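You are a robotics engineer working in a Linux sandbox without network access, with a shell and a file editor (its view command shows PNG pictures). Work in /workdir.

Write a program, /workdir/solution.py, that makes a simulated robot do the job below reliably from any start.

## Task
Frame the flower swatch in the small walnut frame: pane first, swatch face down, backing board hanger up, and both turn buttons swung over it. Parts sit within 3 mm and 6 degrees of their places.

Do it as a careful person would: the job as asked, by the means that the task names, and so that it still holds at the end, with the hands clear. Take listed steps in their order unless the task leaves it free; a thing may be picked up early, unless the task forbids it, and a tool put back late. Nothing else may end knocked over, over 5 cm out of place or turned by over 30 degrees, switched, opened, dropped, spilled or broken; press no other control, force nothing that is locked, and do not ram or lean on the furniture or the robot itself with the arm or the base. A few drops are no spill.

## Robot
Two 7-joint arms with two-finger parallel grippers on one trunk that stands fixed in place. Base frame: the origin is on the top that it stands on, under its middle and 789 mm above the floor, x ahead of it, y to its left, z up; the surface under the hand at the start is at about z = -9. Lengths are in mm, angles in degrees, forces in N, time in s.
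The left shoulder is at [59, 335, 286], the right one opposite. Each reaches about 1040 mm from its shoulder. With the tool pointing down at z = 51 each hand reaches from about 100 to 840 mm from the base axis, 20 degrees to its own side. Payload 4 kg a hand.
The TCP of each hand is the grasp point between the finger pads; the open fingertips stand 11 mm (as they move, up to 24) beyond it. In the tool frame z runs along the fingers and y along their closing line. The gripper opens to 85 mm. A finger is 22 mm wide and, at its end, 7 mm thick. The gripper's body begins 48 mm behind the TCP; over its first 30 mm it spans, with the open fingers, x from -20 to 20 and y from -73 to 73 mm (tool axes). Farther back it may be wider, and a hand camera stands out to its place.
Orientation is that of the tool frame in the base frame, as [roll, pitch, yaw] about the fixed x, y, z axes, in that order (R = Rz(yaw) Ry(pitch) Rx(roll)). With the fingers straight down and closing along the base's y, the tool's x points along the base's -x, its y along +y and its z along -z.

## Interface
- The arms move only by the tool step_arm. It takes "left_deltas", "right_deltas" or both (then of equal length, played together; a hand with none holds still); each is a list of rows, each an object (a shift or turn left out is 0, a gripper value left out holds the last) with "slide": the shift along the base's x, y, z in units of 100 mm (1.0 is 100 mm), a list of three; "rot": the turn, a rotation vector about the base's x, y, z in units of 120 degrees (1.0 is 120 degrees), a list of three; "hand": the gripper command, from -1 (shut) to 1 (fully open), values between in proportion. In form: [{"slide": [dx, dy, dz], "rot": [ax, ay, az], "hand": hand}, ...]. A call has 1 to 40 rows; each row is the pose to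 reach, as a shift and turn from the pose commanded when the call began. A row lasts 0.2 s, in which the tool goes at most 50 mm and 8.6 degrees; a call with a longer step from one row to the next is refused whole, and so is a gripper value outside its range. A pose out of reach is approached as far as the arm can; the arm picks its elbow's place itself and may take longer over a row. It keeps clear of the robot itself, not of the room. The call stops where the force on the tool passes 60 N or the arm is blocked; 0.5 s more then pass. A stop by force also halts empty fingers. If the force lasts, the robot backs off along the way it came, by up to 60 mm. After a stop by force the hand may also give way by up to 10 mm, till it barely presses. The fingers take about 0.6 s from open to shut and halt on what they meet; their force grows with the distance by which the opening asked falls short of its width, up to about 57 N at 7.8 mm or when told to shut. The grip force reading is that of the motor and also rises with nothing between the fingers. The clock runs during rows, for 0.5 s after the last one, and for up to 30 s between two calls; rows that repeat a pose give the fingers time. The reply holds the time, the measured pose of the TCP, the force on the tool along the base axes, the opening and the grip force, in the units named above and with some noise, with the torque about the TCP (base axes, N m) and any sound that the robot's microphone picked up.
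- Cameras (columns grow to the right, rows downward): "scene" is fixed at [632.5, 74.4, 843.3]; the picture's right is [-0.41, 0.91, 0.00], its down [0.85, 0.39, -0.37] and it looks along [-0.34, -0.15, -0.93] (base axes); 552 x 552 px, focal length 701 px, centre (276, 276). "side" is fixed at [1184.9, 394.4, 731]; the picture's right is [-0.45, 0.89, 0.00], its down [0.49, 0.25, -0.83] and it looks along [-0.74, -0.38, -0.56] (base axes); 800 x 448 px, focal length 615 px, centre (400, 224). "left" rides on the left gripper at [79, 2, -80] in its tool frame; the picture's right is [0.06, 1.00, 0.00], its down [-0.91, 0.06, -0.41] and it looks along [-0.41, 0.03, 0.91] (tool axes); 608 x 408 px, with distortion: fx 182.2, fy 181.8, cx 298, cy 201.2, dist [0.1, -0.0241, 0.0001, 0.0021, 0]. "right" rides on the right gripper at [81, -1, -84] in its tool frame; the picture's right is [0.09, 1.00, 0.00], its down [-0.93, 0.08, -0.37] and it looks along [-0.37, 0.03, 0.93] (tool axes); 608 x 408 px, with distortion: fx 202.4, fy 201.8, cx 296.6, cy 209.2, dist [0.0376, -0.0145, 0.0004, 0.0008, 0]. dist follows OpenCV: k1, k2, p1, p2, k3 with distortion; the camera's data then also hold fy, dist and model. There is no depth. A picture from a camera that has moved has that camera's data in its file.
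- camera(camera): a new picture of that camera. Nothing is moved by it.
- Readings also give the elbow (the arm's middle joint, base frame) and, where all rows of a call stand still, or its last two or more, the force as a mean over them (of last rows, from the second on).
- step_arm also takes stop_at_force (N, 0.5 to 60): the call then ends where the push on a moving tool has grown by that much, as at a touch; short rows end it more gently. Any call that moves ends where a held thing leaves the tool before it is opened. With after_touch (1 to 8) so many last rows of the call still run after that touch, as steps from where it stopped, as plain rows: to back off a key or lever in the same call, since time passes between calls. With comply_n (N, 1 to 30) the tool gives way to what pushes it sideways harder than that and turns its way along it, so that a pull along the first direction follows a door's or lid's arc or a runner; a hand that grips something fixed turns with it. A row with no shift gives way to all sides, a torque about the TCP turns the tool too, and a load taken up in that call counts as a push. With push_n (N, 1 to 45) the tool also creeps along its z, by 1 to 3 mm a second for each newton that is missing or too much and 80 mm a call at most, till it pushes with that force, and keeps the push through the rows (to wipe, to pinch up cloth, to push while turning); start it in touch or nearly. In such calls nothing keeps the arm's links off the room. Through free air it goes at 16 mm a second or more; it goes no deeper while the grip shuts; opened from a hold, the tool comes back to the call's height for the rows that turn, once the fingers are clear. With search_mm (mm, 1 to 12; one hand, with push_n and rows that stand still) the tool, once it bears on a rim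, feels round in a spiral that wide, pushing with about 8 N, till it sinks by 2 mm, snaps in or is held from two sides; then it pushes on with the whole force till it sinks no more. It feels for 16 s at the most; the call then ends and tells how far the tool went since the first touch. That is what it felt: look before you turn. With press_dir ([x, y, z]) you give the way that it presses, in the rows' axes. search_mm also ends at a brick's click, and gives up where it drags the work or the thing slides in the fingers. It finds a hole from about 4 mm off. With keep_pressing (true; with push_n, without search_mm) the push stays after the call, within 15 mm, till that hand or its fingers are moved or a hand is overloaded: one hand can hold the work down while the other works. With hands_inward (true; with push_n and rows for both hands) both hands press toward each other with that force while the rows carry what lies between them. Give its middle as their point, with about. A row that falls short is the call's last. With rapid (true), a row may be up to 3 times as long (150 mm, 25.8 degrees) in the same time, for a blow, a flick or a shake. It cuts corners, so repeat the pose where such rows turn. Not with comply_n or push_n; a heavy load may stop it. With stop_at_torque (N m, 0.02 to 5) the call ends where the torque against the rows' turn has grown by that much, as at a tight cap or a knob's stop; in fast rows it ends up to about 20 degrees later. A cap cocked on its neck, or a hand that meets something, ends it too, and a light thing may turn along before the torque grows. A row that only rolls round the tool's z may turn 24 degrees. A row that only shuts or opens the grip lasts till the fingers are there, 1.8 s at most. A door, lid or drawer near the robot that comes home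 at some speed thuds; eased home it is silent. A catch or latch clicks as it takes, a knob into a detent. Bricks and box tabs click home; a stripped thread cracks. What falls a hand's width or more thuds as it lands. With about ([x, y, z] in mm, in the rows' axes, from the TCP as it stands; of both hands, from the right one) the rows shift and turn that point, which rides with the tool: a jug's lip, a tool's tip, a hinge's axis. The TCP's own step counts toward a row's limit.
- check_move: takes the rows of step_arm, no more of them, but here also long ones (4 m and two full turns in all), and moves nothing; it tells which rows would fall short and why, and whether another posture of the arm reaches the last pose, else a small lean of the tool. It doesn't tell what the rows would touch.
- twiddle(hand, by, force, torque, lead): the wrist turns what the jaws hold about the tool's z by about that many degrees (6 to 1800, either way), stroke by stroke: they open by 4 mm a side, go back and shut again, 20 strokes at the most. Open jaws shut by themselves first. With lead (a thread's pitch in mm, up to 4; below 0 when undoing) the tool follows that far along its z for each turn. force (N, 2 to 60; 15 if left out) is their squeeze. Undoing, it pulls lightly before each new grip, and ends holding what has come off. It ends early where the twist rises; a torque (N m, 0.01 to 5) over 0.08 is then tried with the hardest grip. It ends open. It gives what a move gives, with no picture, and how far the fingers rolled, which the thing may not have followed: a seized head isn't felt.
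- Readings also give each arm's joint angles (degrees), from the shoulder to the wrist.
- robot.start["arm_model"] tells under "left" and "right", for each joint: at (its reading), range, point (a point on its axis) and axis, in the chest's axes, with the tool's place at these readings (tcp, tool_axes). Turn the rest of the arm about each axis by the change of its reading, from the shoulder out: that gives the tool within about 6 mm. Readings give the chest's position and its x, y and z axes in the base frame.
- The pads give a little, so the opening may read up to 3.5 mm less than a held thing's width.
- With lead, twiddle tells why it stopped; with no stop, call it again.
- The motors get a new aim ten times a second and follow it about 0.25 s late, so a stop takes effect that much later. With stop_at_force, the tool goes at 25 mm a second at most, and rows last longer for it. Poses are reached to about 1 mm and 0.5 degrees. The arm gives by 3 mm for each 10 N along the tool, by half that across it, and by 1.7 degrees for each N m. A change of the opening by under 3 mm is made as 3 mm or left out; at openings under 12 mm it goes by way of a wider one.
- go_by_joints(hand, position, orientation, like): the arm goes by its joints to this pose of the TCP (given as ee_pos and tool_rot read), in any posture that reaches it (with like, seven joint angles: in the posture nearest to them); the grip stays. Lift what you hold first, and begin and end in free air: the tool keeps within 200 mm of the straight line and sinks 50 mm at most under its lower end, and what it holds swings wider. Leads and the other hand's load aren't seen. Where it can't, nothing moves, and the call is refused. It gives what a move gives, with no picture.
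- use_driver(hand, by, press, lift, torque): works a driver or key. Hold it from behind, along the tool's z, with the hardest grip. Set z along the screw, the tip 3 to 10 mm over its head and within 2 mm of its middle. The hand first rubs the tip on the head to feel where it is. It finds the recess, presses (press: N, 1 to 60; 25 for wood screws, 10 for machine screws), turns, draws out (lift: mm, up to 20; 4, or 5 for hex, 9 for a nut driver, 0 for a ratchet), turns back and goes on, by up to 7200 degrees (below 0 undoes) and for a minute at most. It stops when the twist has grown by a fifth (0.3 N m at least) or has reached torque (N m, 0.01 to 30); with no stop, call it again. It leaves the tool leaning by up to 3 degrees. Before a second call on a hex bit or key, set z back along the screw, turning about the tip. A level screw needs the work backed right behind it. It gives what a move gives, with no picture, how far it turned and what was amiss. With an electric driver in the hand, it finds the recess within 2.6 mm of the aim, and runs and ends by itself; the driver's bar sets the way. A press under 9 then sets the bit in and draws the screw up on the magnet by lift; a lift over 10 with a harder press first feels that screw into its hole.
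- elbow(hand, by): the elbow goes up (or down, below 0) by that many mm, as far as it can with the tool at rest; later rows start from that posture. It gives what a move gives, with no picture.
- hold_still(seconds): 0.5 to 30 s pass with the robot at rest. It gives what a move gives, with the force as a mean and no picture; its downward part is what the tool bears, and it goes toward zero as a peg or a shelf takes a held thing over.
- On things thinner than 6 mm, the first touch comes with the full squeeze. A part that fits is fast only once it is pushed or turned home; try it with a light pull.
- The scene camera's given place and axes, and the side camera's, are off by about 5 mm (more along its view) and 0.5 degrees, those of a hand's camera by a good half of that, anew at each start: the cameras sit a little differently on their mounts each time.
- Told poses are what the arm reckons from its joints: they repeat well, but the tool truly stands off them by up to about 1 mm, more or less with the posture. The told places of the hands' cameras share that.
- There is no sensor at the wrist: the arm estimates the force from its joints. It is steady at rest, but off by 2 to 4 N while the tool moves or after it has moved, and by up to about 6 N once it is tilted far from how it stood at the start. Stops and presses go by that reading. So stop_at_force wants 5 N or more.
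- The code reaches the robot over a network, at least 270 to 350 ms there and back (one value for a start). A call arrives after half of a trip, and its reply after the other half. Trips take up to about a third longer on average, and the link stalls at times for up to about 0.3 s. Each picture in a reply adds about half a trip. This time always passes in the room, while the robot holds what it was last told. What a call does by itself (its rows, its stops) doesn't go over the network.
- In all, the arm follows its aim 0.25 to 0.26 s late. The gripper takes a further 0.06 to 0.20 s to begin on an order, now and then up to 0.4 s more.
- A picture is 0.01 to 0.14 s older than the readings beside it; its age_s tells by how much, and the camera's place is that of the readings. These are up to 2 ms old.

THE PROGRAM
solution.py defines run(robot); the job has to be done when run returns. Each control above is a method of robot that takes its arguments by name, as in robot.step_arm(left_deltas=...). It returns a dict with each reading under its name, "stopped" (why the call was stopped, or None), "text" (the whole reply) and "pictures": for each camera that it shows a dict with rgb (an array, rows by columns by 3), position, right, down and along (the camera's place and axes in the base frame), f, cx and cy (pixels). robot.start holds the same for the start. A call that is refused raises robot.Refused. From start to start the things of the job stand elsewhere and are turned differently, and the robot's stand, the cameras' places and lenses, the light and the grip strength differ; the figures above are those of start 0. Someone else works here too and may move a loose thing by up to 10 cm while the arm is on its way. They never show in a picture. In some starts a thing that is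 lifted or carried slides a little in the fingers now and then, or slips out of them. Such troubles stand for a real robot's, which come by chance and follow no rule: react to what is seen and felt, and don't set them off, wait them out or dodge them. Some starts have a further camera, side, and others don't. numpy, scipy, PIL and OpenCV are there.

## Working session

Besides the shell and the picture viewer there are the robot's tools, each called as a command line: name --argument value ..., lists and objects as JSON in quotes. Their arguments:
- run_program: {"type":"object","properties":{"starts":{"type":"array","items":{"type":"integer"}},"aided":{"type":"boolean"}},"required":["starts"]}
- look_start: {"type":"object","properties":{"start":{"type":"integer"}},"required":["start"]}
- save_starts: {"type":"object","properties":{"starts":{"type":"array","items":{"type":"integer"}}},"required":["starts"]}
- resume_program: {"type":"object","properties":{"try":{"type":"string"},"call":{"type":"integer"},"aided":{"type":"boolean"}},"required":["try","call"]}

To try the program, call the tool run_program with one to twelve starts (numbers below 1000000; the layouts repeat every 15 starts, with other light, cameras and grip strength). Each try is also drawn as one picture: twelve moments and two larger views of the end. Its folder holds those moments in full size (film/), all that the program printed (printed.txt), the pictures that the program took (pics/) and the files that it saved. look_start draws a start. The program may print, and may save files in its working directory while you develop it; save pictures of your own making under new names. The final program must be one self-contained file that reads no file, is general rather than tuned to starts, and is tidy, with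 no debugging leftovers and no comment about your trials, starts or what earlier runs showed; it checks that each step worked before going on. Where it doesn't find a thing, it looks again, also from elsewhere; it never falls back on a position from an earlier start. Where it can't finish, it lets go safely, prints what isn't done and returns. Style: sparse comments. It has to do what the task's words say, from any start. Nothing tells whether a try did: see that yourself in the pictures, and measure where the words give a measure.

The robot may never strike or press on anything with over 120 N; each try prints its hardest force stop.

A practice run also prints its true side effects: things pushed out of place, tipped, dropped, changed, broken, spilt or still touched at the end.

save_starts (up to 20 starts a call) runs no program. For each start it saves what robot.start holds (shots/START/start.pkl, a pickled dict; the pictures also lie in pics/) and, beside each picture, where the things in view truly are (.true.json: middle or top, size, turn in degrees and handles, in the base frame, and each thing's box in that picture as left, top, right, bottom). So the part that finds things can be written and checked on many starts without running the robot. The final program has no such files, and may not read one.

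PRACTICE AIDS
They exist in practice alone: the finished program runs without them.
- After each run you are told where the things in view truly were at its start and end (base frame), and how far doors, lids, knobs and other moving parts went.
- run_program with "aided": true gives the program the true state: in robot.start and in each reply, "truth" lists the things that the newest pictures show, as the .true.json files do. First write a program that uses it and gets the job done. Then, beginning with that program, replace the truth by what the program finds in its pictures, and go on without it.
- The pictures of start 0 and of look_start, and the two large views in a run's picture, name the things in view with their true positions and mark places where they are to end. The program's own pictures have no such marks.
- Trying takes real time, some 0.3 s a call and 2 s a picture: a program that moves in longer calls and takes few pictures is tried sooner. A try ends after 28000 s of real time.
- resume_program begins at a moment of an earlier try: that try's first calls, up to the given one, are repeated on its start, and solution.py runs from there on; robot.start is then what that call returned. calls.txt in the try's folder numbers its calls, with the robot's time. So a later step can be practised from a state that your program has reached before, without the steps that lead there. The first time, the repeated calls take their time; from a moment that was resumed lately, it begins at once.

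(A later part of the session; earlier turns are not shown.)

View /tmp/m0.png

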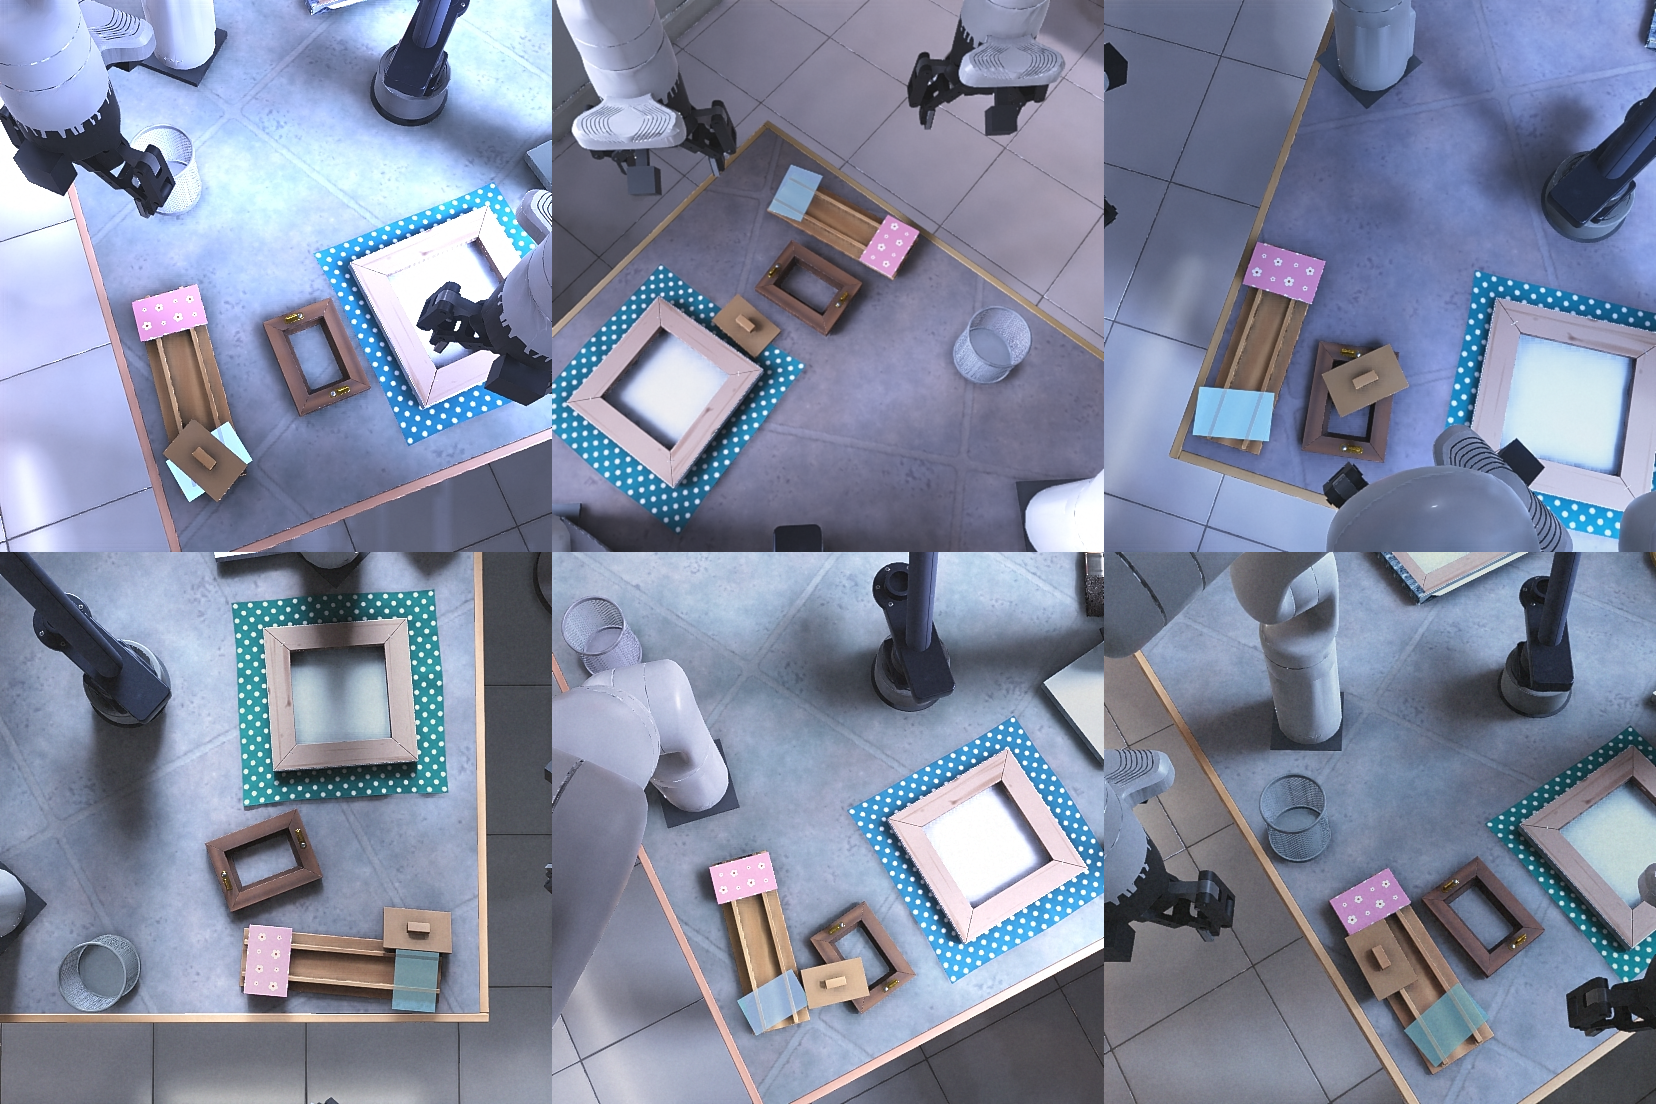

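View /tmp/m6.png

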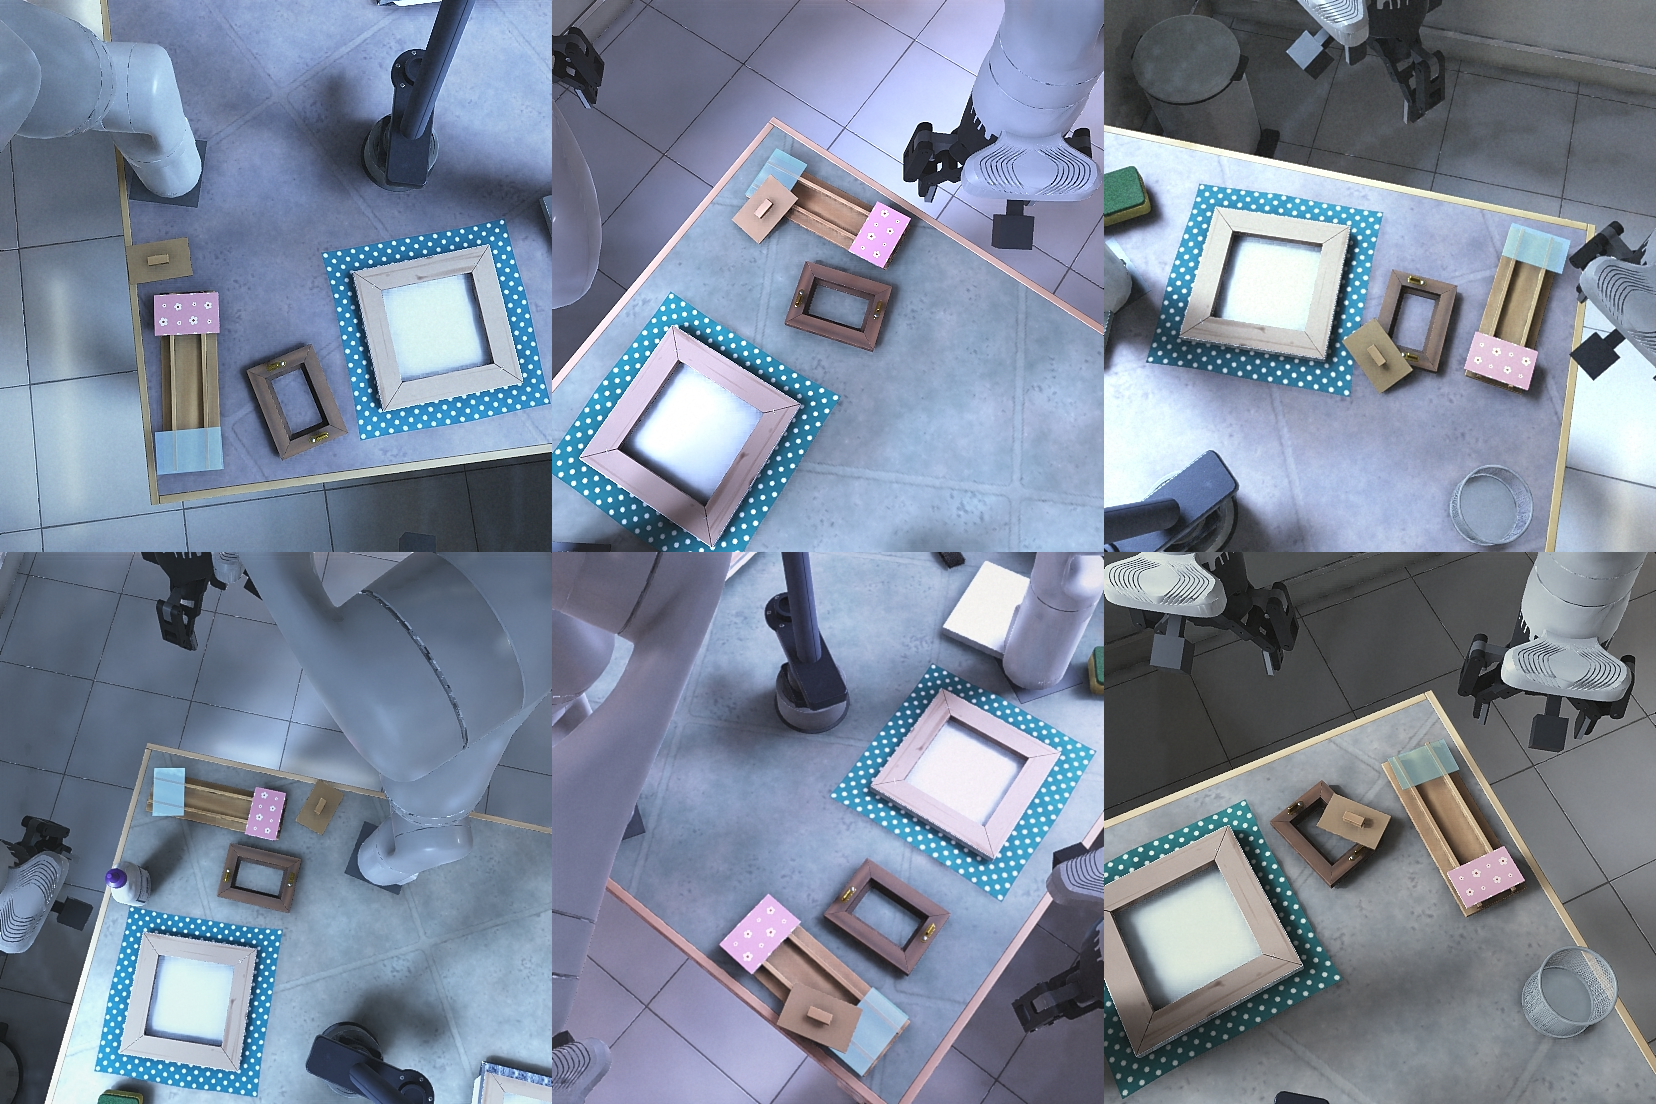

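View /tmp/m12.png

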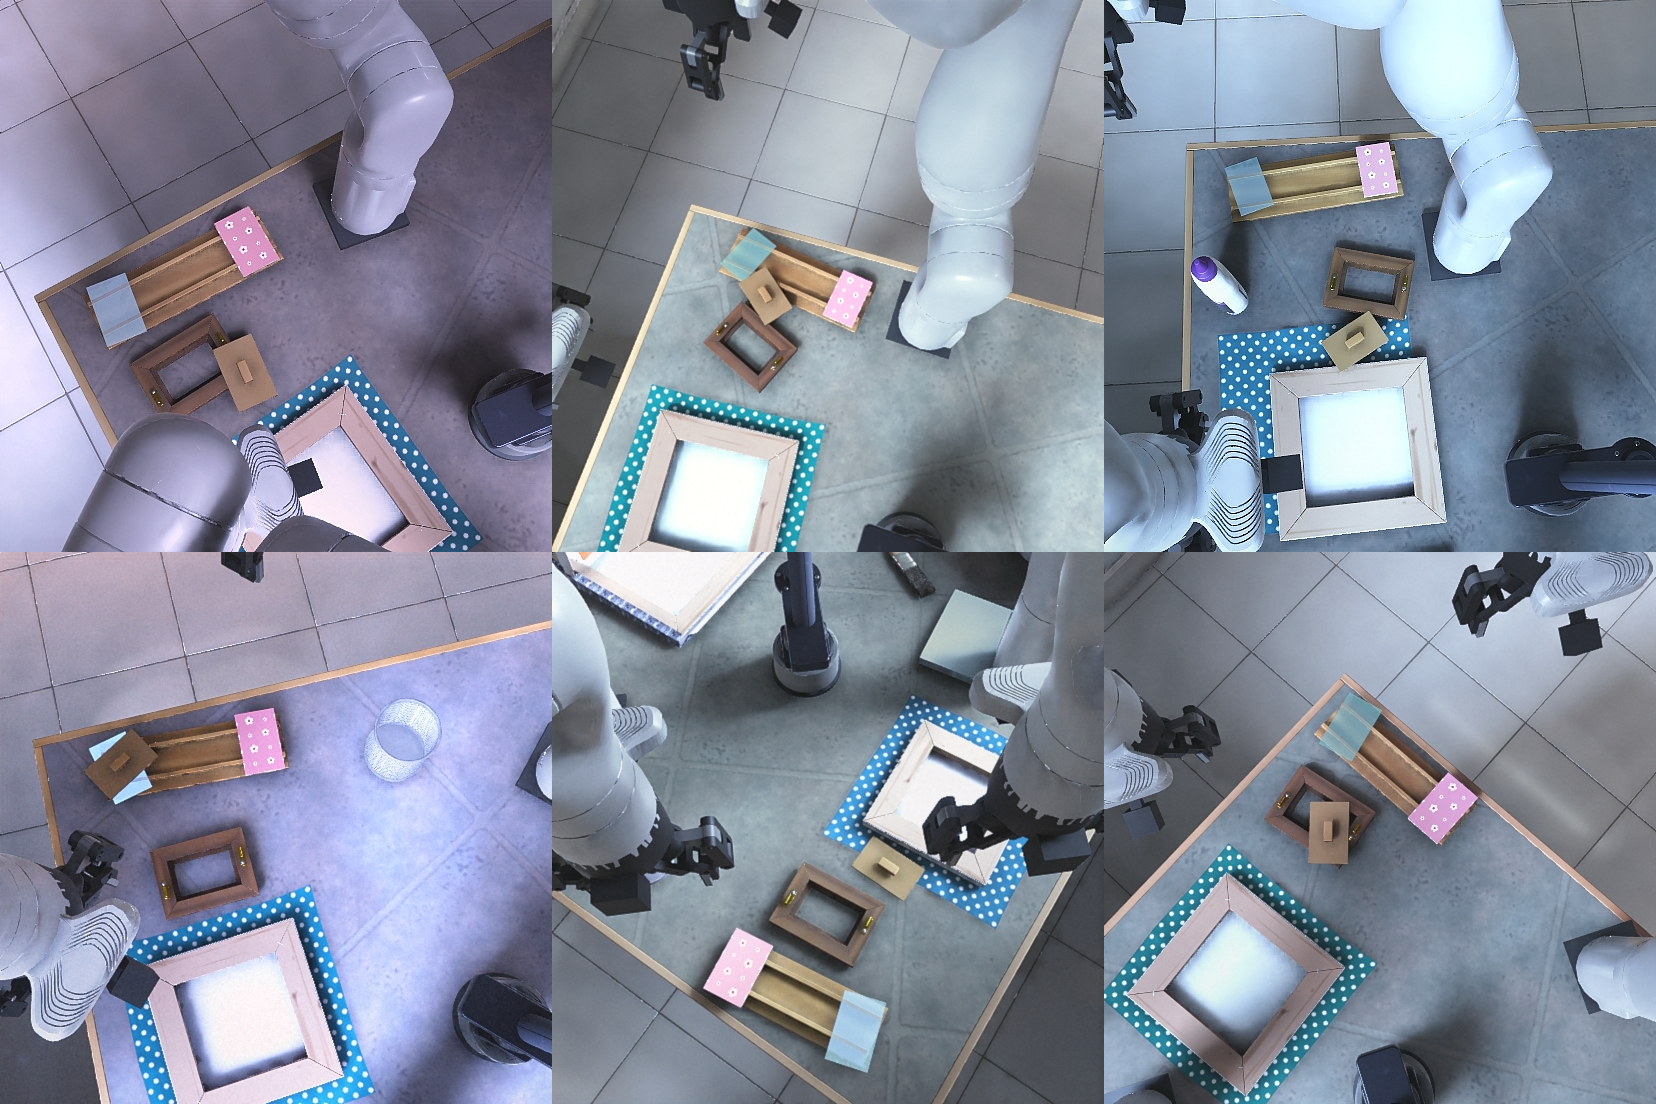

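```bash
mkdir -p /workdir/dev && cd /workdir && cat > dev/base0.py <<'E'
import numpy as np, cv2, pickle, time
from scipy.spatial.transform import Rotation as Rot
def unit(v): v=np.asarray(v,float); return v/np.linalg.norm(v)
def down(yaw,tilt=0):
    # tool x points along heading yaw (deg)
    a=np.radians(yaw); x=np.array([np.cos(a),np.sin(a),0]); z=np.array([0,0,-1.]); R=np.c_[x,np.cross(z,x),z]
    return R@Rot.from_euler('y',tilt,degrees=True).as_matrix()
class Bot:
    def __init__(s,robot):
        s.r=robot; s.last=robot.start; s.cmd={h:s.pose(h) for h in('left','right')}; s.log=[]; s.T={}; s.upd(robot.start)
    def upd(s,rep):
        tr=rep.get('truth')
        if tr:
            if isinstance(tr,dict): tr=tr.get('things',tr)
            for t in tr: s.T[t['name']]=t
    def pose(s,h):
        return np.array(s.last[h+'_ee_pos'],float),Rot.from_euler('xyz',s.last[h+'_tool_rot'],degrees=True).as_matrix()
    def rows(s,h,p,R,step=40,turn=7.5,hand=None):
        p0,R0=s.cmd[h]; d=np.asarray(p,float)-p0; rv=Rot.from_matrix(R@R0.T).as_rotvec(degrees=True)
        n=int(max(1,np.ceil(np.linalg.norm(d)/step),np.ceil(np.linalg.norm(rv)/turn)))
        rows=[{'slide':list(d*k/n/100),'rot':list(rv*k/n/120)} for k in range(1,n+1)]
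        if hand is not None:
            for r in rows: r['hand']=hand
        return rows
    def move(s,h,p,R=None,step=40,turn=7.5,hand=None,**kw):
        if R is None: R=s.cmd[h][1]
        rows=s.rows(h,p,R,step,turn,hand)
        s.last=s.r.step_arm(**{h+'_deltas':rows+[rows[-1]]*(0 if kw else 1)},**kw); s.upd(s.last)
        s.cmd[h]=(np.array(p,float),R)
        q,Q=s.pose(h)
        e=np.linalg.norm(q-p)
        print('move',h,np.round(p,1),'err',np.round(q-p,1),np.round(Rot.from_matrix(Q@R.T).as_rotvec(degrees=True),2),s.last['stopped'],'F',s.last[h+'_force'],'open',s.last[h+'_opening'],s.last[h+'_grasp_force'],'t',s.last['time_s'],list(s.last.get('pictures',{})))
        if s.last['stopped'] or e>4: s.cmd[h]=(q,Q); print(s.last['text'])
        return s.last
    def grip(s,h,w):
        s.last=s.r.step_arm(**{h+'_deltas':[{'hand':w/42.5-1}]*2}); print('grip',w,s.last[h+'_opening'],s.last[h+'_grasp_force'],s.last[h+'_force'],s.last['stopped'])
    def snap(s,c,tag=''):
        rep=s.r.camera(camera=c); s.upd(rep)
        s.log.append(dict(tag=tag,cam=c,pic=rep['pictures'][c],last={k:v for k,v in s.last.items() if k!='pictures'},truth=dict(s.T)))
        return rep
    def save(s): pickle.dump(s.log,open('log.pkl','wb'))
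E
cat dev/base0.py > solution.py; cat >> solution.py <<'E'
def run(robot):
    b=Bot(robot)
    print(robot.start.get('truth'))
    h='right'
    first=True
    for n in ['small walnut frame','backing board','flower swatch','acrylic pane']:
        t=b.T[n]; c=np.array(t['centre'],float); c[2]=t['foot_top_z'][1]
        yaw=(t['yaw']-90)%180+90
        for y2,tl,dist in [(yaw,22,140),(yaw,-20,150),(yaw+90 if yaw<180 else yaw-90,0,140)]:
            R=down(y2,tl)
            cam=np.array([81,-1,-84.]); al=np.array([-.37,.03,.93])
            p=c-R@(cam+al*dist)
            p[2]=max(p[2],c[2]+35)
            b.move(h,p+[0,0,20],R); b.move(h,p,R)
            rep=b.snap(h,n)
            if first: print(b.last['text']); print(rep['text'],list(rep)); first=False
    b.move(h,p+[0,0,150],down(180))
    for w in (85,60,53,30,10,0):
        b.grip(h,w); b.snap(h,'w%d'%w)
    b.snap('side');b.snap('scene')
    r=robot.check_move(right_deltas=b.rows(h,[172,-457,15],down(90),400,200)); print(r)
    r=robot.check_move(right_deltas=b.rows(h,[400,-100,15],down(90),400,200)); print(r)
    r=robot.check_move(left_deltas=b.rows('left',[172,-457,15],down(90),400,200)); print(r)
    b.save()
E
```

```text
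(no output)
```

run_program --starts '[1]' --aided true

```text
start 1: the program ran to its end; ended at 71 s after 54 calls; force stops 0; side effects: none; picture: runs/002_start1/film.png
truly, at the start (base frame, mm): small walnut frame middle [399.0, -21.0, 1.0], turned -127.0 degrees; acrylic pane middle [553.0, -7.0, 11.0], turned -25.0 degrees; flower swatch middle [456.0, -144.0, 12.0], turned 146.0 degrees; backing board middle [345.0, 71.0, 2.0], turned 46.0 degrees; left turn button middle [423.0, 28.0, 13.0], turned to 0.0 degrees (shut 90.0, open 0.0); ribbed rest middle [502.0, -76.0, 2.0], turned 56.0 degrees; right turn button middle [375.0, -70.0, 13.0], turned to 0.0 degrees (shut 90.0, open 0.0); pen pot middle [285.0, -262.0, 44.0], turned -125.0 degrees; small canvas middle [259.0, 178.0, 3.0], turned 52.0 degrees; teal dotted cotton middle [259.0, 179.0, -5.0], its own corners [[283.0, -14.0, -5.0], [449.0, 199.0, -5.0], [237.0, 368.0, -5.0], [70.0, 155.0, -5.0]], 100% lying open
truly, at the end (base frame, mm): small walnut frame middle [375.0, -72.0, 1.0], turned -125.0 degrees; acrylic pane middle [553.0, -7.0, 11.0], turned -25.0 degrees; flower swatch middle [456.0, -144.0, 12.0], turned 146.0 degrees; backing board middle [345.0, 71.0, 2.0], turned 46.0 degrees; ribbed rest middle [502.0, -76.0, 2.0], turned 56.0 degrees; left turn button middle [398.0, -22.0, 13.0], turned to 0.0 degrees (shut 90.0, open 0.0); right turn button middle [352.0, -122.0, 13.0], turned to 0.0 degrees (shut 90.0, open 0.0); small canvas middle [259.0, 178.0, 3.0], turned 52.0 degrees; teal dotted cotton middle [259.0, 179.0, -5.0], its own corners [[283.0, -14.0, -5.0], [449.0, 199.0, -5.0], [237.0, 368.0, -5.0], [70.0, 155.0, -5.0]], 100% lying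 open; pen pot middle [285.0, -262.0, 44.0], turned -125.0 degrees
truly, parts that move: left turn button turns from 90 (shut) to 0 (open) degrees: 0 at the start, 0 to 0 on the way, 0 at the end; right turn button turns from 90 (shut) to 0 (open) degrees: 0 at the start, 0 to 0 on the way, 0 at the end
'tilt': 0, 'foot_top_z': [-5.0, 12.0]}, {'name': 'teal dotted cotton', 'centre': [259.0, 179.0, -5.0], 'corners': [[237.0, 368.0, -5.0], [70.0, 155.0, -5.0], [283.0, -14.0, -5.0], [449.0, 199.0, -5.0]], 'top_z': -5.0, 'own_corners': [[283.0, -14.0, -5.0], [449.0, 199.0, -5.0], [237.0, 368.0, -5.0], [70.0, 155.0, -5.0]], 'lies_open': 1.0}, {'name': 'pen pot', 'centre': [285.0, -262.0, 44.0], 'size': [80.0, 80.0, 98.0], 'yaw': -125.0, 'tilt': 0, 'foot_top_z': [-5.0, 93.0]}], 'pictures': {}}
{'stopped': None, 'text': 'left hand would fall short: row 2 (row 2: the arm would meet the other arm; short by 292.0 mm and 38.0 degrees; no clear posture reaches the last pose from here)', 'left hand would fall short': 'row 2 (row 2: the arm would meet the other arm; short by 292.0 mm and 38.0 degrees; no clear posture reaches the last pose from here)', 'truth': [{'name': 'small walnut frame', 'centre': [375.0, -72.0, 1.0], 'size': [127.0, 95.0, 14.0], 'yaw': -125.0, 'tilt': 0, 'foot_top_z': [-5.0, 8.0]}, {'name': 'acrylic pane', 'centre': [553.0, -7.0, 11.0], 'size': [86.0, 54.0, 2.0], 'yaw': -25.0, 'tilt': 0, 'foot_top_z': [10.0, 12.0]}, {'name': 'flower swatch', 'centre': [456.0, -144.0, 12.0], 'size': [86.0, 54.0, 3.0], 'yaw': 146.0, 'tilt': 0, 'foot_top_z': [10.0, 13.0]}, {'name': 'backing board', 'centre': [345.0, 71.0, 2.0], 'size': [86.0, 54.0, 14.0], 'yaw': 46.0, 'tilt': 1, 'foot_top_z': [-5.0, 10.0]}, {'name': 'ribbed rest', 'centre': [502.0, -76.0, 2.0], 'size': [224.0, 79.0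, 15.0], 'yaw': 56.0, 'tilt': 0, 'foot_top_z': [-5.0, 10.0]}, {'name': 'left turn button', 'centre': [398.0, -22.0, 13.0], 'moves': 'turns', 'axis': [0.0, 0.0, 1.0], 'pivot': [406.0, -28.0, 8.0], 'now': 0.0, 'shut_open': [90.0, 0.0]}, {'name': 'right turn button', 'centre': [352.0, -122.0, 13.0], 'moves': 'turns', 'axis': [0.0, 0.0, 1.0], 'pivot': [344.0, -116.0, 8.0], 'now': 0.0, 'shut_open': [90.0, 0.0]}, {'name': 'small canvas', 'centre': [259.0, 178.0, 3.0], 'size': [189.0, 189.0, 17.0], 'yaw': 52.0, 'tilt': 0, 'foot_top_z': [-5.0, 12.0]}, {'name': 'teal dotted cotton', 'centre': [259.0, 179.0, -5.0], 'corners': [[237.0, 368.0, -5.0], [70.0, 155.0, -5.0], [283.0, -14.0, -5.0], [449.0, 199.0, -5.0]], 'top_z': -5.0, 'own_corners': [[283.0, -14.0, -5.0], [449.0, 199.0, -5.0], [237.0, 368.0, -5.0], [70.0, 155.0, -5.0]], 'lies_open': 1.0}, {'name': 'pen pot', 'centre': [285.0, -262.0, 44.0], 'size': [80.0, 80.0, 98.0], 'yaw': -125.0, 'tilt': 0, 'foot_top_z': [-5.0, 93.0]}], 'pictures': {}}
```

```bash
cd /workdir; ls runs/002_start1 runs/002_start1/pics; cut -c1-420 runs/002_start1/printed.txt; cat runs/002_start1/calls.txt | head -8|cut -c1-200
cat > dev/mont.py <<'E'
import sys,pickle,numpy as np,cv2
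L=pickle.load(open(sys.argv[1]+'/log.pkl','rb'))
idx=eval(sys.argv[2]); nc=int(sys.argv[3]) if len(sys.argv)>3 else 3
ims=[]
for i in idx:
    im=np.ascontiguousarray(L[i]['pic']['rgb'][...,::-1]); 
    if im.shape[:2]!=(408,608):
        s=min(408/im.shape[0],608/im.shape[1]); t=cv2.resize(im,None,fx=s,fy=s); im=np.zeros((408,608,3),np.uint8); im[:t.shape[0],:t.shape[1]]=t
    cv2.putText(im,f"{i} {L[i]['cam']} {L[i]['tag']}",(5,15),0,.5,(0,255,255),1); ims.append(im)
while len(ims)%nc: ims.append(ims[0]*0)
cv2.imwrite('/tmp/m.png',np.vstack([np.hstack(ims[k:k+nc]) for k in range(0,len(ims),nc)]))
E
python3 dev/mont.py runs/002_start1 'range(12)'
```

```text
runs/002_start1:
calls.txt
film
film.png
log.pkl
pics
printed.txt
solution.py

runs/002_start1/pics:
000_left.json
000_left.png
000_right.json
000_right.png
000_scene.json
000_scene.png
000_side.json
000_side.png
003_right.json
003_right.png
007_right.json
007_right.png
011_right.json
011_right.png
014_right.json
014_right.png
018_right.json
018_right.png
022_right.json
022_right.png
026_right.json
026_right.png
029_right.json
029_right.png
033_right.json
033_right.png
037_right.json
037_right.png
040_right.json
040_right.png
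045_right.json
045_right.png
048_right.json
048_right.png
051_right.json
051_right.png
053_right.json
053_right.png
055_right.json
055_right.png
058_right.json
058_right.png
060_right.json
060_right.png
061_side.json
061_side.png
062_scene.json
062_scene.png
[{'name': 'small walnut frame', 'centre': [399.0, -21.0, 1.0], 'size': [127.0, 95.0, 14.0], 'yaw': -127.0, 'tilt': 0, 'foot_top_z': [-5.0, 8.0]}, {'name': 'acrylic pane', 'centre': [553.0, -7.0, 11.0], 'size': [86.0, 54.0, 2.0], 'yaw': -25.0, 'tilt': 0, 'foot_top_z': [10.0, 12.0]}, {'name': 'flower swatch', 'centre': [456.0, -144.0, 12.0], 'size': [86.0, 54.0, 3.0], 'yaw': 146.0, 'tilt': 0, 'foot_top_z': [10.0, 13.0]
move right [428.3  12.5  63. ] err [ 12.9 -42.6  37.2] [ 1.81 -3.67 -9.75] None F [-1.1, -1.2, -0.8] open 85.2 0.1 t 2.3 []
time_s: 2.3
left_ee_pos: [444.4, 118.5, 264.9]
left_tool_rot: [180.0, 0.0, 180.0]
left_force: [0.6, -0.5, 0.0]
left_moment: [0.06, 0.08, 0.0]
left_opening: 85.2
left_grasp_force: 0.0
left_joint angles: [7.5, 22.9, -30.6, 89.2, 12.1, 71.1, 139.9]
left_elbow: [220.0, 314.9, 675.0]
right_ee_pos: [441.2, -30.1, 100.2]
right_tool_rot: [-178.4, -18.2, -137.3]
right_force: [-1.1, -1.2, -0.8]
right_moment: [0.04, -0.26, 0.1]
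right_opening: 85.2
right_grasp_force: 0.1
right_joint angles: [17.0, 58.7, -49.4, 72.8, 38.1, 85.0, 155.9]
right_elbow: [404.1, -233.0, 508.9]
right hand out of reach, approached as far as the arm can: row 7 (row 7: the arm would meet the other arm; short by 21.0 mm and 4.0 degrees)
right joints allow a turn about the tool's z of: [220.0, -30.0]
chest position: [-0.0, 0.1, 285.8]
chest axes: [[1.0, 0.0001, 0.0], [-0.0001, 1.0, 0.0], [0.0, 0.0, 1.0]]
move right [428.3  12.5  43. ] err [ 13.  -43.3  57.6] [ 1.88 -3.74 -9.85] None F [-1.2, -1.8, -0.4] open 85.2 0.1 t 3.3 []
time_s: 3.3
left_ee_pos: [444.4, 118.5, 264.9]
left_tool_rot: [180.0, 0.0, 180.0]
left_force: [0.3, -0.4, 0.0]
left_moment: [0.03, 0.06, 0.0]
left_opening: 85.2
left_grasp_force: 0.0
left_joint angles: [7.5, 22.9, -30.6, 89.2, 12.1, 71.1, 140.0]
left_elbow: [220.0, 314.9, 675.0]
right_ee_pos: [441.3, -30.8, 100.6]
right_tool_rot: [-178.4, -18.1, -137.4]
right_force: [-1.2, -1.8, -0.4]
right_moment: [0.14, -0.28, 0.1]
right_opening: 85.2
right_grasp_force: 0.1
right_joint angles: [16.8, 58.6, -49.4, 72.9, 38.0, 84.9, 155.9]
right_elbow: [404.1, -234.1, 509.1]
right hand out of reach, approached as far as the arm can: row 1 (row 1: the arm would meet the other arm; short by 36.0 mm and 5.0 degrees)
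right joints allow a turn about the tool's z of: [220.0, -30.0]
chest position: [-0.0, 0.1, 285.8]
chest axes: [[1.0, 0.0, 0.0], [0.0, 1.0, 0.0], [0.0, 0.0, 1.0]]
time_s: 3.3
left_ee_pos: [444.4, 118.5, 264.9]
left_tool_rot: [180.0, 0.0, 180.0]
left_force: [0.3, -0.4, 0.0]
left_moment: [0.03, 0.06, 0.0]
left_opening: 85.2
left_grasp_force: 0.0
left_joint angles: [7.5, 22.9, -30.6, 89.2, 12.1, 71.1, 140.0]
left_elbow: [220.0, 314.9, 675.0]
right_ee_pos: [441.3, -30.8, 100.6]
right_tool_rot: [-178.4, -18.1, -137.4]
right_force: [-1.2, -1.8, -0.4]
right_moment: [0.14, -0.28, 0.1]
right_opening: 85.2
right_grasp_force: 0.1
right_joint angles: [16.8, 58.6, -49.4, 72.9, 38.0, 84.9, 155.9]
right_elbow: [404.1, -234.1, 509.1]
right hand out of reach, approached as far as the arm can: row 1 (row 1: the arm would meet the other arm; short by 36.0 mm and 5.0 degrees)
right joints allow a turn about the tool's z of: [220.0, -30.0]
chest position: [-0.0, 0.1, 285.8]
chest axes: [[1.0, 0.0, 0.0], [0.0, 1.0, 0.0], [0.0, 0.0, 1.0]]
taken ['stopped', 'text', 'taken', 'truth', 'pictures']
move right [404.8 -19.1  88.9] err [ 36.4 -11.8  11.7] [-28.77  24.02 -10.06] None F [-2.7, -0.8, -2.2] open 85.2 0.1 t 4.9 []
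time_s: 4.9
left_ee_pos: [444.4, 118.6, 264.9]
left_tool_rot: [180.0, 0.0, 180.0]
left_force: [0.5, -0.5, 0.0]
left_moment: [0.06, 0.07, 0.0]
left_opening: 85.2
left_grasp_force: 0.1
left_joint angles: [7.5, 22.9, -30.6, 89.3, 12.1, 71.1, 140.0]
left_elbow: [220.0, 314.9, 675.0]
right_ee_pos: [441.2, -30.9, 100.6]
right_tool_rot: [-178.5, -17.4, -137.4]
right_force: [-2.7, -0.8, -2.2]
right_moment: [-0.1, -0.35, 0.21]
right_opening: 85.2
right_grasp_force: 0.1
right_joint angles: [16.5, 58.2, -49.6, 73.8, 38.2, 83.9, 155.6]
right_elbow: [403.0, -237.2, 511.9]
right hand out of reach, approached as far as the arm can: row 1 (row 1: the arm would meet the other arm; short by 6.0 mm and 6.0 degrees)
right joints allow a turn about the tool's z of: [150.0, -20.0]
chest position: [-0.0, 0.1, 285.8]
chest axes: [[1.0, 0.0, 0.0], [0.0, 1.0, 0.0], [0.0, 0.0, 1.0]]
move right [404.8 -19.1  68.9] err [ 36.4 -11.8  31.6] [-28.77  24.02 -10.06] None F [-2.7, -0.6, -2.1] open 85.2 0.1 t 6.0 []
time_s: 6.0
left_ee_pos: [444.4, 118.6, 264.9]
left_tool_rot: [180.0, 0.0, 180.0]
left_force: [0.5, -0.3, 0.0]
left_moment: [0.03, 0.07, 0.0]
left_opening: 85.2
left_grasp_force: 0.0
left_joint angles: [7.5, 22.9, -30.6, 89.3, 12.1, 71.1, 140.0]
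left_elbow: [220.0, 314.9, 675.0]
right_ee_pos: [441.2, -30.9, 100.5]
right_tool_rot: [-178.5, -17.4, -137.4]
right_force: [-2.7, -0.6, -2.1]
right_moment: [-0.12, -0.36, 0.19]
right_opening: 85.2
right_grasp_force: 0.1
right_joint angles: [16.5, 58.2, -49.6, 73.8, 38.2, 83.9, 155.6]
right_elbow: [403.0, -237.2, 511.9]
right hand out of reach, approached as far as the arm can: row 1 (row 1: the arm would meet the other arm; short by 8.0 mm and 6.0 degrees)
right joints allow a turn about the tool's z of: [150.0, -20.0]
chest position: [-0.0, 0.1, 285.8]
chest axes: [[1.0, 0.0, 0.0], [0.0, 1.0, 0.0], [0.0, 0.0, 1.0]]
move right [420.4 -41.1  74.2] err [-0.2 -0.3  0.3] [-0.16  0.12  0.1 ] None F [-1.3, -1.5, -0.4] open 85.2 0.1 t 9.8 []
move right [420.4 -41.1  54.2] err [-0.5  0.1 -0.2] [-0.16  0.12  0.2 ] None F [-0.3, -0.8, 0.9] open 85.2 0.1 t 11.1 []
move right [378.1 100.7  65. ] err [  31.  -105.2   -7.9] [  1.06 -17.52 -60.31] None F [-1.9, -1.3, -0.1] open 85.2 0.0 t 13.2 []
time_s: 13.2
left_ee_pos: [444.4, 118.7, 264.9]
left_tool_rot: [180.0, 0.0, 180.0]
left_force: [0.5, -0.5, -0.2]
left_moment: [0.06, 0.08, -0.01]
left_opening: 85.2
left_grasp_force: 0.0
left_joint angles: [7.5, 22.9, -30.6, 89.3, 12.1, 71.1, 140.0]
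left_elbow: [220.0, 314.9, 675.0]
right_ee_pos: [409.1, -4.5, 57.1]
right_tool_rot: [-176.5, -5.6, 164.4]
right_force: [-1.9, -1.3, -0.1]
right_moment: [0.13, -0.38, -0.12]
right_opening: 85.2
right_grasp_force: 0.0
right_joint angles: [19.3, 50.3, -37.5, 91.2, 30.3, 55.5, 98.0]
right_elbow: [364.8, -230.2, 557.9]
right hand out of reach, approached as far as the arm can: row 4 (row 4: the arm would meet the other arm; short by 11.0 mm and 6.0 degrees)
right joints allow a turn about the tool's z of: [0.0, -100.0]
chest position: [-0.0, 0.1, 285.8]
chest axes: [[1.0, 0.0, 0.0], [0.0, 1.0, 0.0], [0.0, 0.0, 1.0]]
move right [378.1 100.7  45. ] err [  31.5 -104.9   12.2] [  1.04 -17.52 -60.41] None F [-2.0, -1.4, -0.9] open 85.2 0.1 t 14.3 []
time_s: 14.3
left_ee_pos: [444.4, 118.6, 264.9]
left_tool_rot: [180.0, 0.0, 180.0]
left_force: [0.4, -0.5, 0.0]
left_moment: [0.05, 0.08, 0.0]
left_opening: 85.2
left_grasp_force: 0.0
left_joint angles: [7.5, 22.9, -30.6, 89.3, 12.1, 71.1, 140.0]
left_elbow: [220.0, 314.9, 675.0]
right_ee_pos: [409.6, -4.2, 57.2]
right_tool_rot: [-176.5, -5.6, 164.3]
right_force: [-2.0, -1.4, -0.9]
right_moment: [0.15, -0.36, -0.09]
right_opening: 85.2
right_grasp_force: 0.1
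right_joint angles: [19.3, 50.3, -37.4, 91.1, 30.3, 55.5, 97.9]
right_elbow: [364.8, -230.2, 557.9]
right hand out of reach, approached as far as the arm can: row 1 (row 1: the arm would meet the other arm; short by 12.0 mm and 7.0 degrees)
right joints allow a turn about the tool's z of: [0.0, -100.0]
chest position: [-0.0, 0.1, 285.8]
chest axes: [[1.0, 0.0, 0.0], [0.0, 1.0, 0.0], [0.0, 0.0, 1.0]]
move right [351.   72.2  90.9] err [-0.3 -0.1 -0.1] [ 0.27 -0.   -0.03] None F [-1.2, -1.0, -2.1] open 85.2 0.1 t 17.6 []
move right [351.   72.2  70.9] err [-0.8 -0.5 -0.6] [ 0.2   0.07 -0.13] None F [-1.2, 0.0, 0.2] open 85.2 0.0 t 18.9 []
move right [363.8  48.4  76.2] err [-0.7  1.  -0.7] [ 0.26 -1.05  3.4 ] None F [-2.2, 1.1, -0.1] open 85.2 0.0 t 23.7 []
move right [363.8  48.4  56.2] err [-0.5  0.9 -0.6] [ 0.19 -1.12  3.41] None F [-2.7, -0.8, 0.1] open 85.2 0.0 t 25.0 []
move right [ 491.  -171.5   68. ] err [-1.   0.5  0.2] [ 1.41 -1.6   2.89] None F [-0.3, -0.6, -1.3] open 85.2 0.1 t 28.0 []
move right [ 491.  -171.5   48. ] err [-0.7  1.3  0. ] [ 1.41 -1.6   2.89] None F [-2.2, -1.4, 1.5] open 85.2 0.0 t 29.2 []
move right [ 458.2 -149.7   93.9] err [-0.6  1.1 -0.6] [-0.74 -0.48  3.16] None F [-1.9, -1.9, -0.6] open 85.2 0.1 t 32.0 []
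move right [ 458.2 -149.7   73.9] err [-1.1  1.1 -0.8] [-0.82 -0.43  3.13] None F [-2.4, 1.1, -0.1] open 85.2 0.1 t 33.2 []
move right [ 475.  -121.6   79.2] err [-0.6  1.4 -0. ] [0.94 0.35 3.2 ] None F [-2.4, -2.1, -2.0] open 85.2 0.2 t 37.5 []
move right [ 475.  -121.6   59.2] err [-1.2  1.4 -0.3] [0.85 0.41 3.1 ] None F [-1.3, -0.1, 0.3] open 85.2 0.0 t 38.8 []
move right [591.9 -28.7  67. ] err [-1.   1.2 -0.1] [ 1.36 -1.56  2.96] None F [-0.9, -0.2, 0.7] open 85.2 0.1 t 42.8 []
move right [591.9 -28.7  47. ] err [-0.6  1.3 -0.6] [ 1.36 -1.56  2.96] None F [-1.1, -0.8, 0.8] open 85.2 0.1 t 44.1 []
move right [556.  -12.3  92.9] err [ 4.2 -1.1 -6.3] [2.14 4.96 3.3 ] None F [-1.0, -0.3, -1.7] open 85.2 0.0 t 46.7 []
time_s: 46.7
left_ee_pos: [444.4, 118.6, 264.8]
left_tool_rot: [180.0, 0.0, 180.0]
left_force: [0.6, -0.5, 0.0]
left_moment: [0.04, 0.09, 0.0]
left_opening: 85.2
left_grasp_force: 0.1
left_joint angles: [7.5, 22.9, -30.6, 89.3, 12.1, 71.2, 139.9]
left_elbow: [220.0, 314.9, 675.0]
right_ee_pos: [560.2, -13.4, 86.6]
right_tool_rot: [180.0, 14.6, 158.3]
right_force: [-1.0, -0.3, -1.7]
right_moment: [-0.04, -0.32, -0.12]
right_opening: 85.2
right_grasp_force: 0.0
right_joint angles: [25.4, 48.7, -24.4, 81.3, 40.3, 52.8, 92.2]
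right_elbow: [346.0, -200.0, 565.0]
right hand out of reach, approached as far as the arm can: row 6 (row 6: the arm would meet the other arm; short by 9.0 mm and 6.0 degrees)
right joints allow a turn about the tool's z of: [280.0, -90.0]
chest position: [-0.0, 0.1, 285.8]
chest axes: [[1.0, 0.0, 0.0], [0.0, 1.0, 0.0], [0.0, 0.0, 1.0]]
move right [556.  -12.3  72.9] err [ 4.3 -1.2 13.2] [2.18 5.05 3.2 ] None F [-0.7, -0.3, -1.8] open 85.2 0.1 t 47.7 []
time_s: 47.7
left_ee_pos: [444.4, 118.6, 265.0]
left_tool_rot: [180.0, 0.0, 180.0]
left_force: [0.6, -0.5, -0.1]
left_moment: [0.04, 0.08, 0.0]
left_opening: 85.2
left_grasp_force: 0.1
left_joint angles: [7.5, 22.9, -30.6, 89.3, 12.1, 71.1, 139.9]
left_elbow: [220.0, 314.9, 675.0]
right_ee_pos: [560.3, -13.5, 86.1]
right_tool_rot: [-180.0, 14.5, 158.2]
right_force: [-0.7, -0.3, -1.8]
right_moment: [-0.05, -0.29, -0.12]
right_opening: 85.2
right_grasp_force: 0.1
right_joint angles: [25.4, 48.8, -24.4, 81.2, 40.2, 52.9, 92.3]
right_elbow: [346.8, -200.9, 565.0]
right hand out of reach, approached as far as the arm can: row 1 (row 1: the arm would meet the other arm; short by 14.0 mm and 6.0 degrees)
right joints allow a turn about the tool's z of: [280.0, -90.0]
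chest position: [-0.0, 0.1, 285.8]
chest axes: [[1.0, 0.0, 0.0], [0.0, 1.0, 0.0], [0.0, 0.0, 1.0]]
move right [568.2  18.1  78.2] err [ 0.9 -0.2 -0. ] [ 0.18 -0.08 -0.1 ] None F [-2.1, -1.0, -0.2] open 85.2 0.0 t 52.0 []
move right [568.2  18.1  58.2] err [0.7 0.1 0.1] [ 0.18 -0.08 -0.1 ] None F [-2.0, 0.2, -0.5] open 85.2 0.0 t 53.2 []
move right [568.2  18.1 208.2] err [ 0.8  0.2 -0.4] [ 0.3 -0.1  0.3] None F [-1.6, 0.0, -0.9] open 85.2 0.2 t 56.6 []
grip 85 85.2 0.1 [-1.7, 0.1, -0.8] None
grip 60 60.5 0.0 [-2.2, 0.3, 0.2] None
grip 53 53.2 0.7 [-2.1, 0.4, 0.2] None
grip 30 30.4 0.1 [-2.2, 0.5, 0.2] None
grip 10 10.4 0.2 [-2.3, 0.4, 0.2] None
grip 0 0.0 73.3 [-1.9, 0.8, -0.1] None
{'stopped': None, 'text': 'right hand would fall short: row 2 (row 2: joint 4 at its end (1 is at the shoulder); short by 171.0 mm and 23.0 degrees; no clear posture reaches the last pose from here; it does with the tool turned by [11.0, 11.0, 0.0] degrees about the base axes)', 'right hand would fall short': 'row 2 (row 2: joint 4 at its end (1 is at the shoulder); short by 171.0 mm and 23.0 degrees; no clear postur
{'stopped': None, 'text': 'every row is in reach', 'every row is in reach': '', 'truth': [{'name': 'small walnut frame', 'centre': [375.0, -72.0, 1.0], 'size': [127.0, 95.0, 14.0], 'yaw': -125.0, 'tilt': 0, 'foot_top_z': [-5.0, 8.0]}, {'name': 'acrylic pane', 'centre': [553.0, -7.0, 11.0], 'size': [86.0, 54.0, 2.0], 'yaw': -25.0, 'tilt': 0, 'foot_top_z': [10.0, 12.0]}, {'name': 'flower swatch', 'centre': [456.0, -144
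{'stopped': None, 'text': 'left hand would fall short: row 2 (row 2: the arm would meet the other arm; short by 292.0 mm and 38.0 degrees; no clear posture reaches the last pose from here)', 'left hand would fall short': 'row 2 (row 2: the arm would meet the other arm; short by 292.0 mm and 38.0 degrees; no clear posture reaches the last pose from here)', 'truth': [{'name': 'small walnut frame', 'centre': [375.0, -72
1 2.3 s step_arm
2 3.3 s step_arm
3 3.7 s camera
4 4.9 s step_arm
5 6.0 s step_arm
6 6.4 s camera
7 9.8 s step_arm
8 11.1 s step_arm
```

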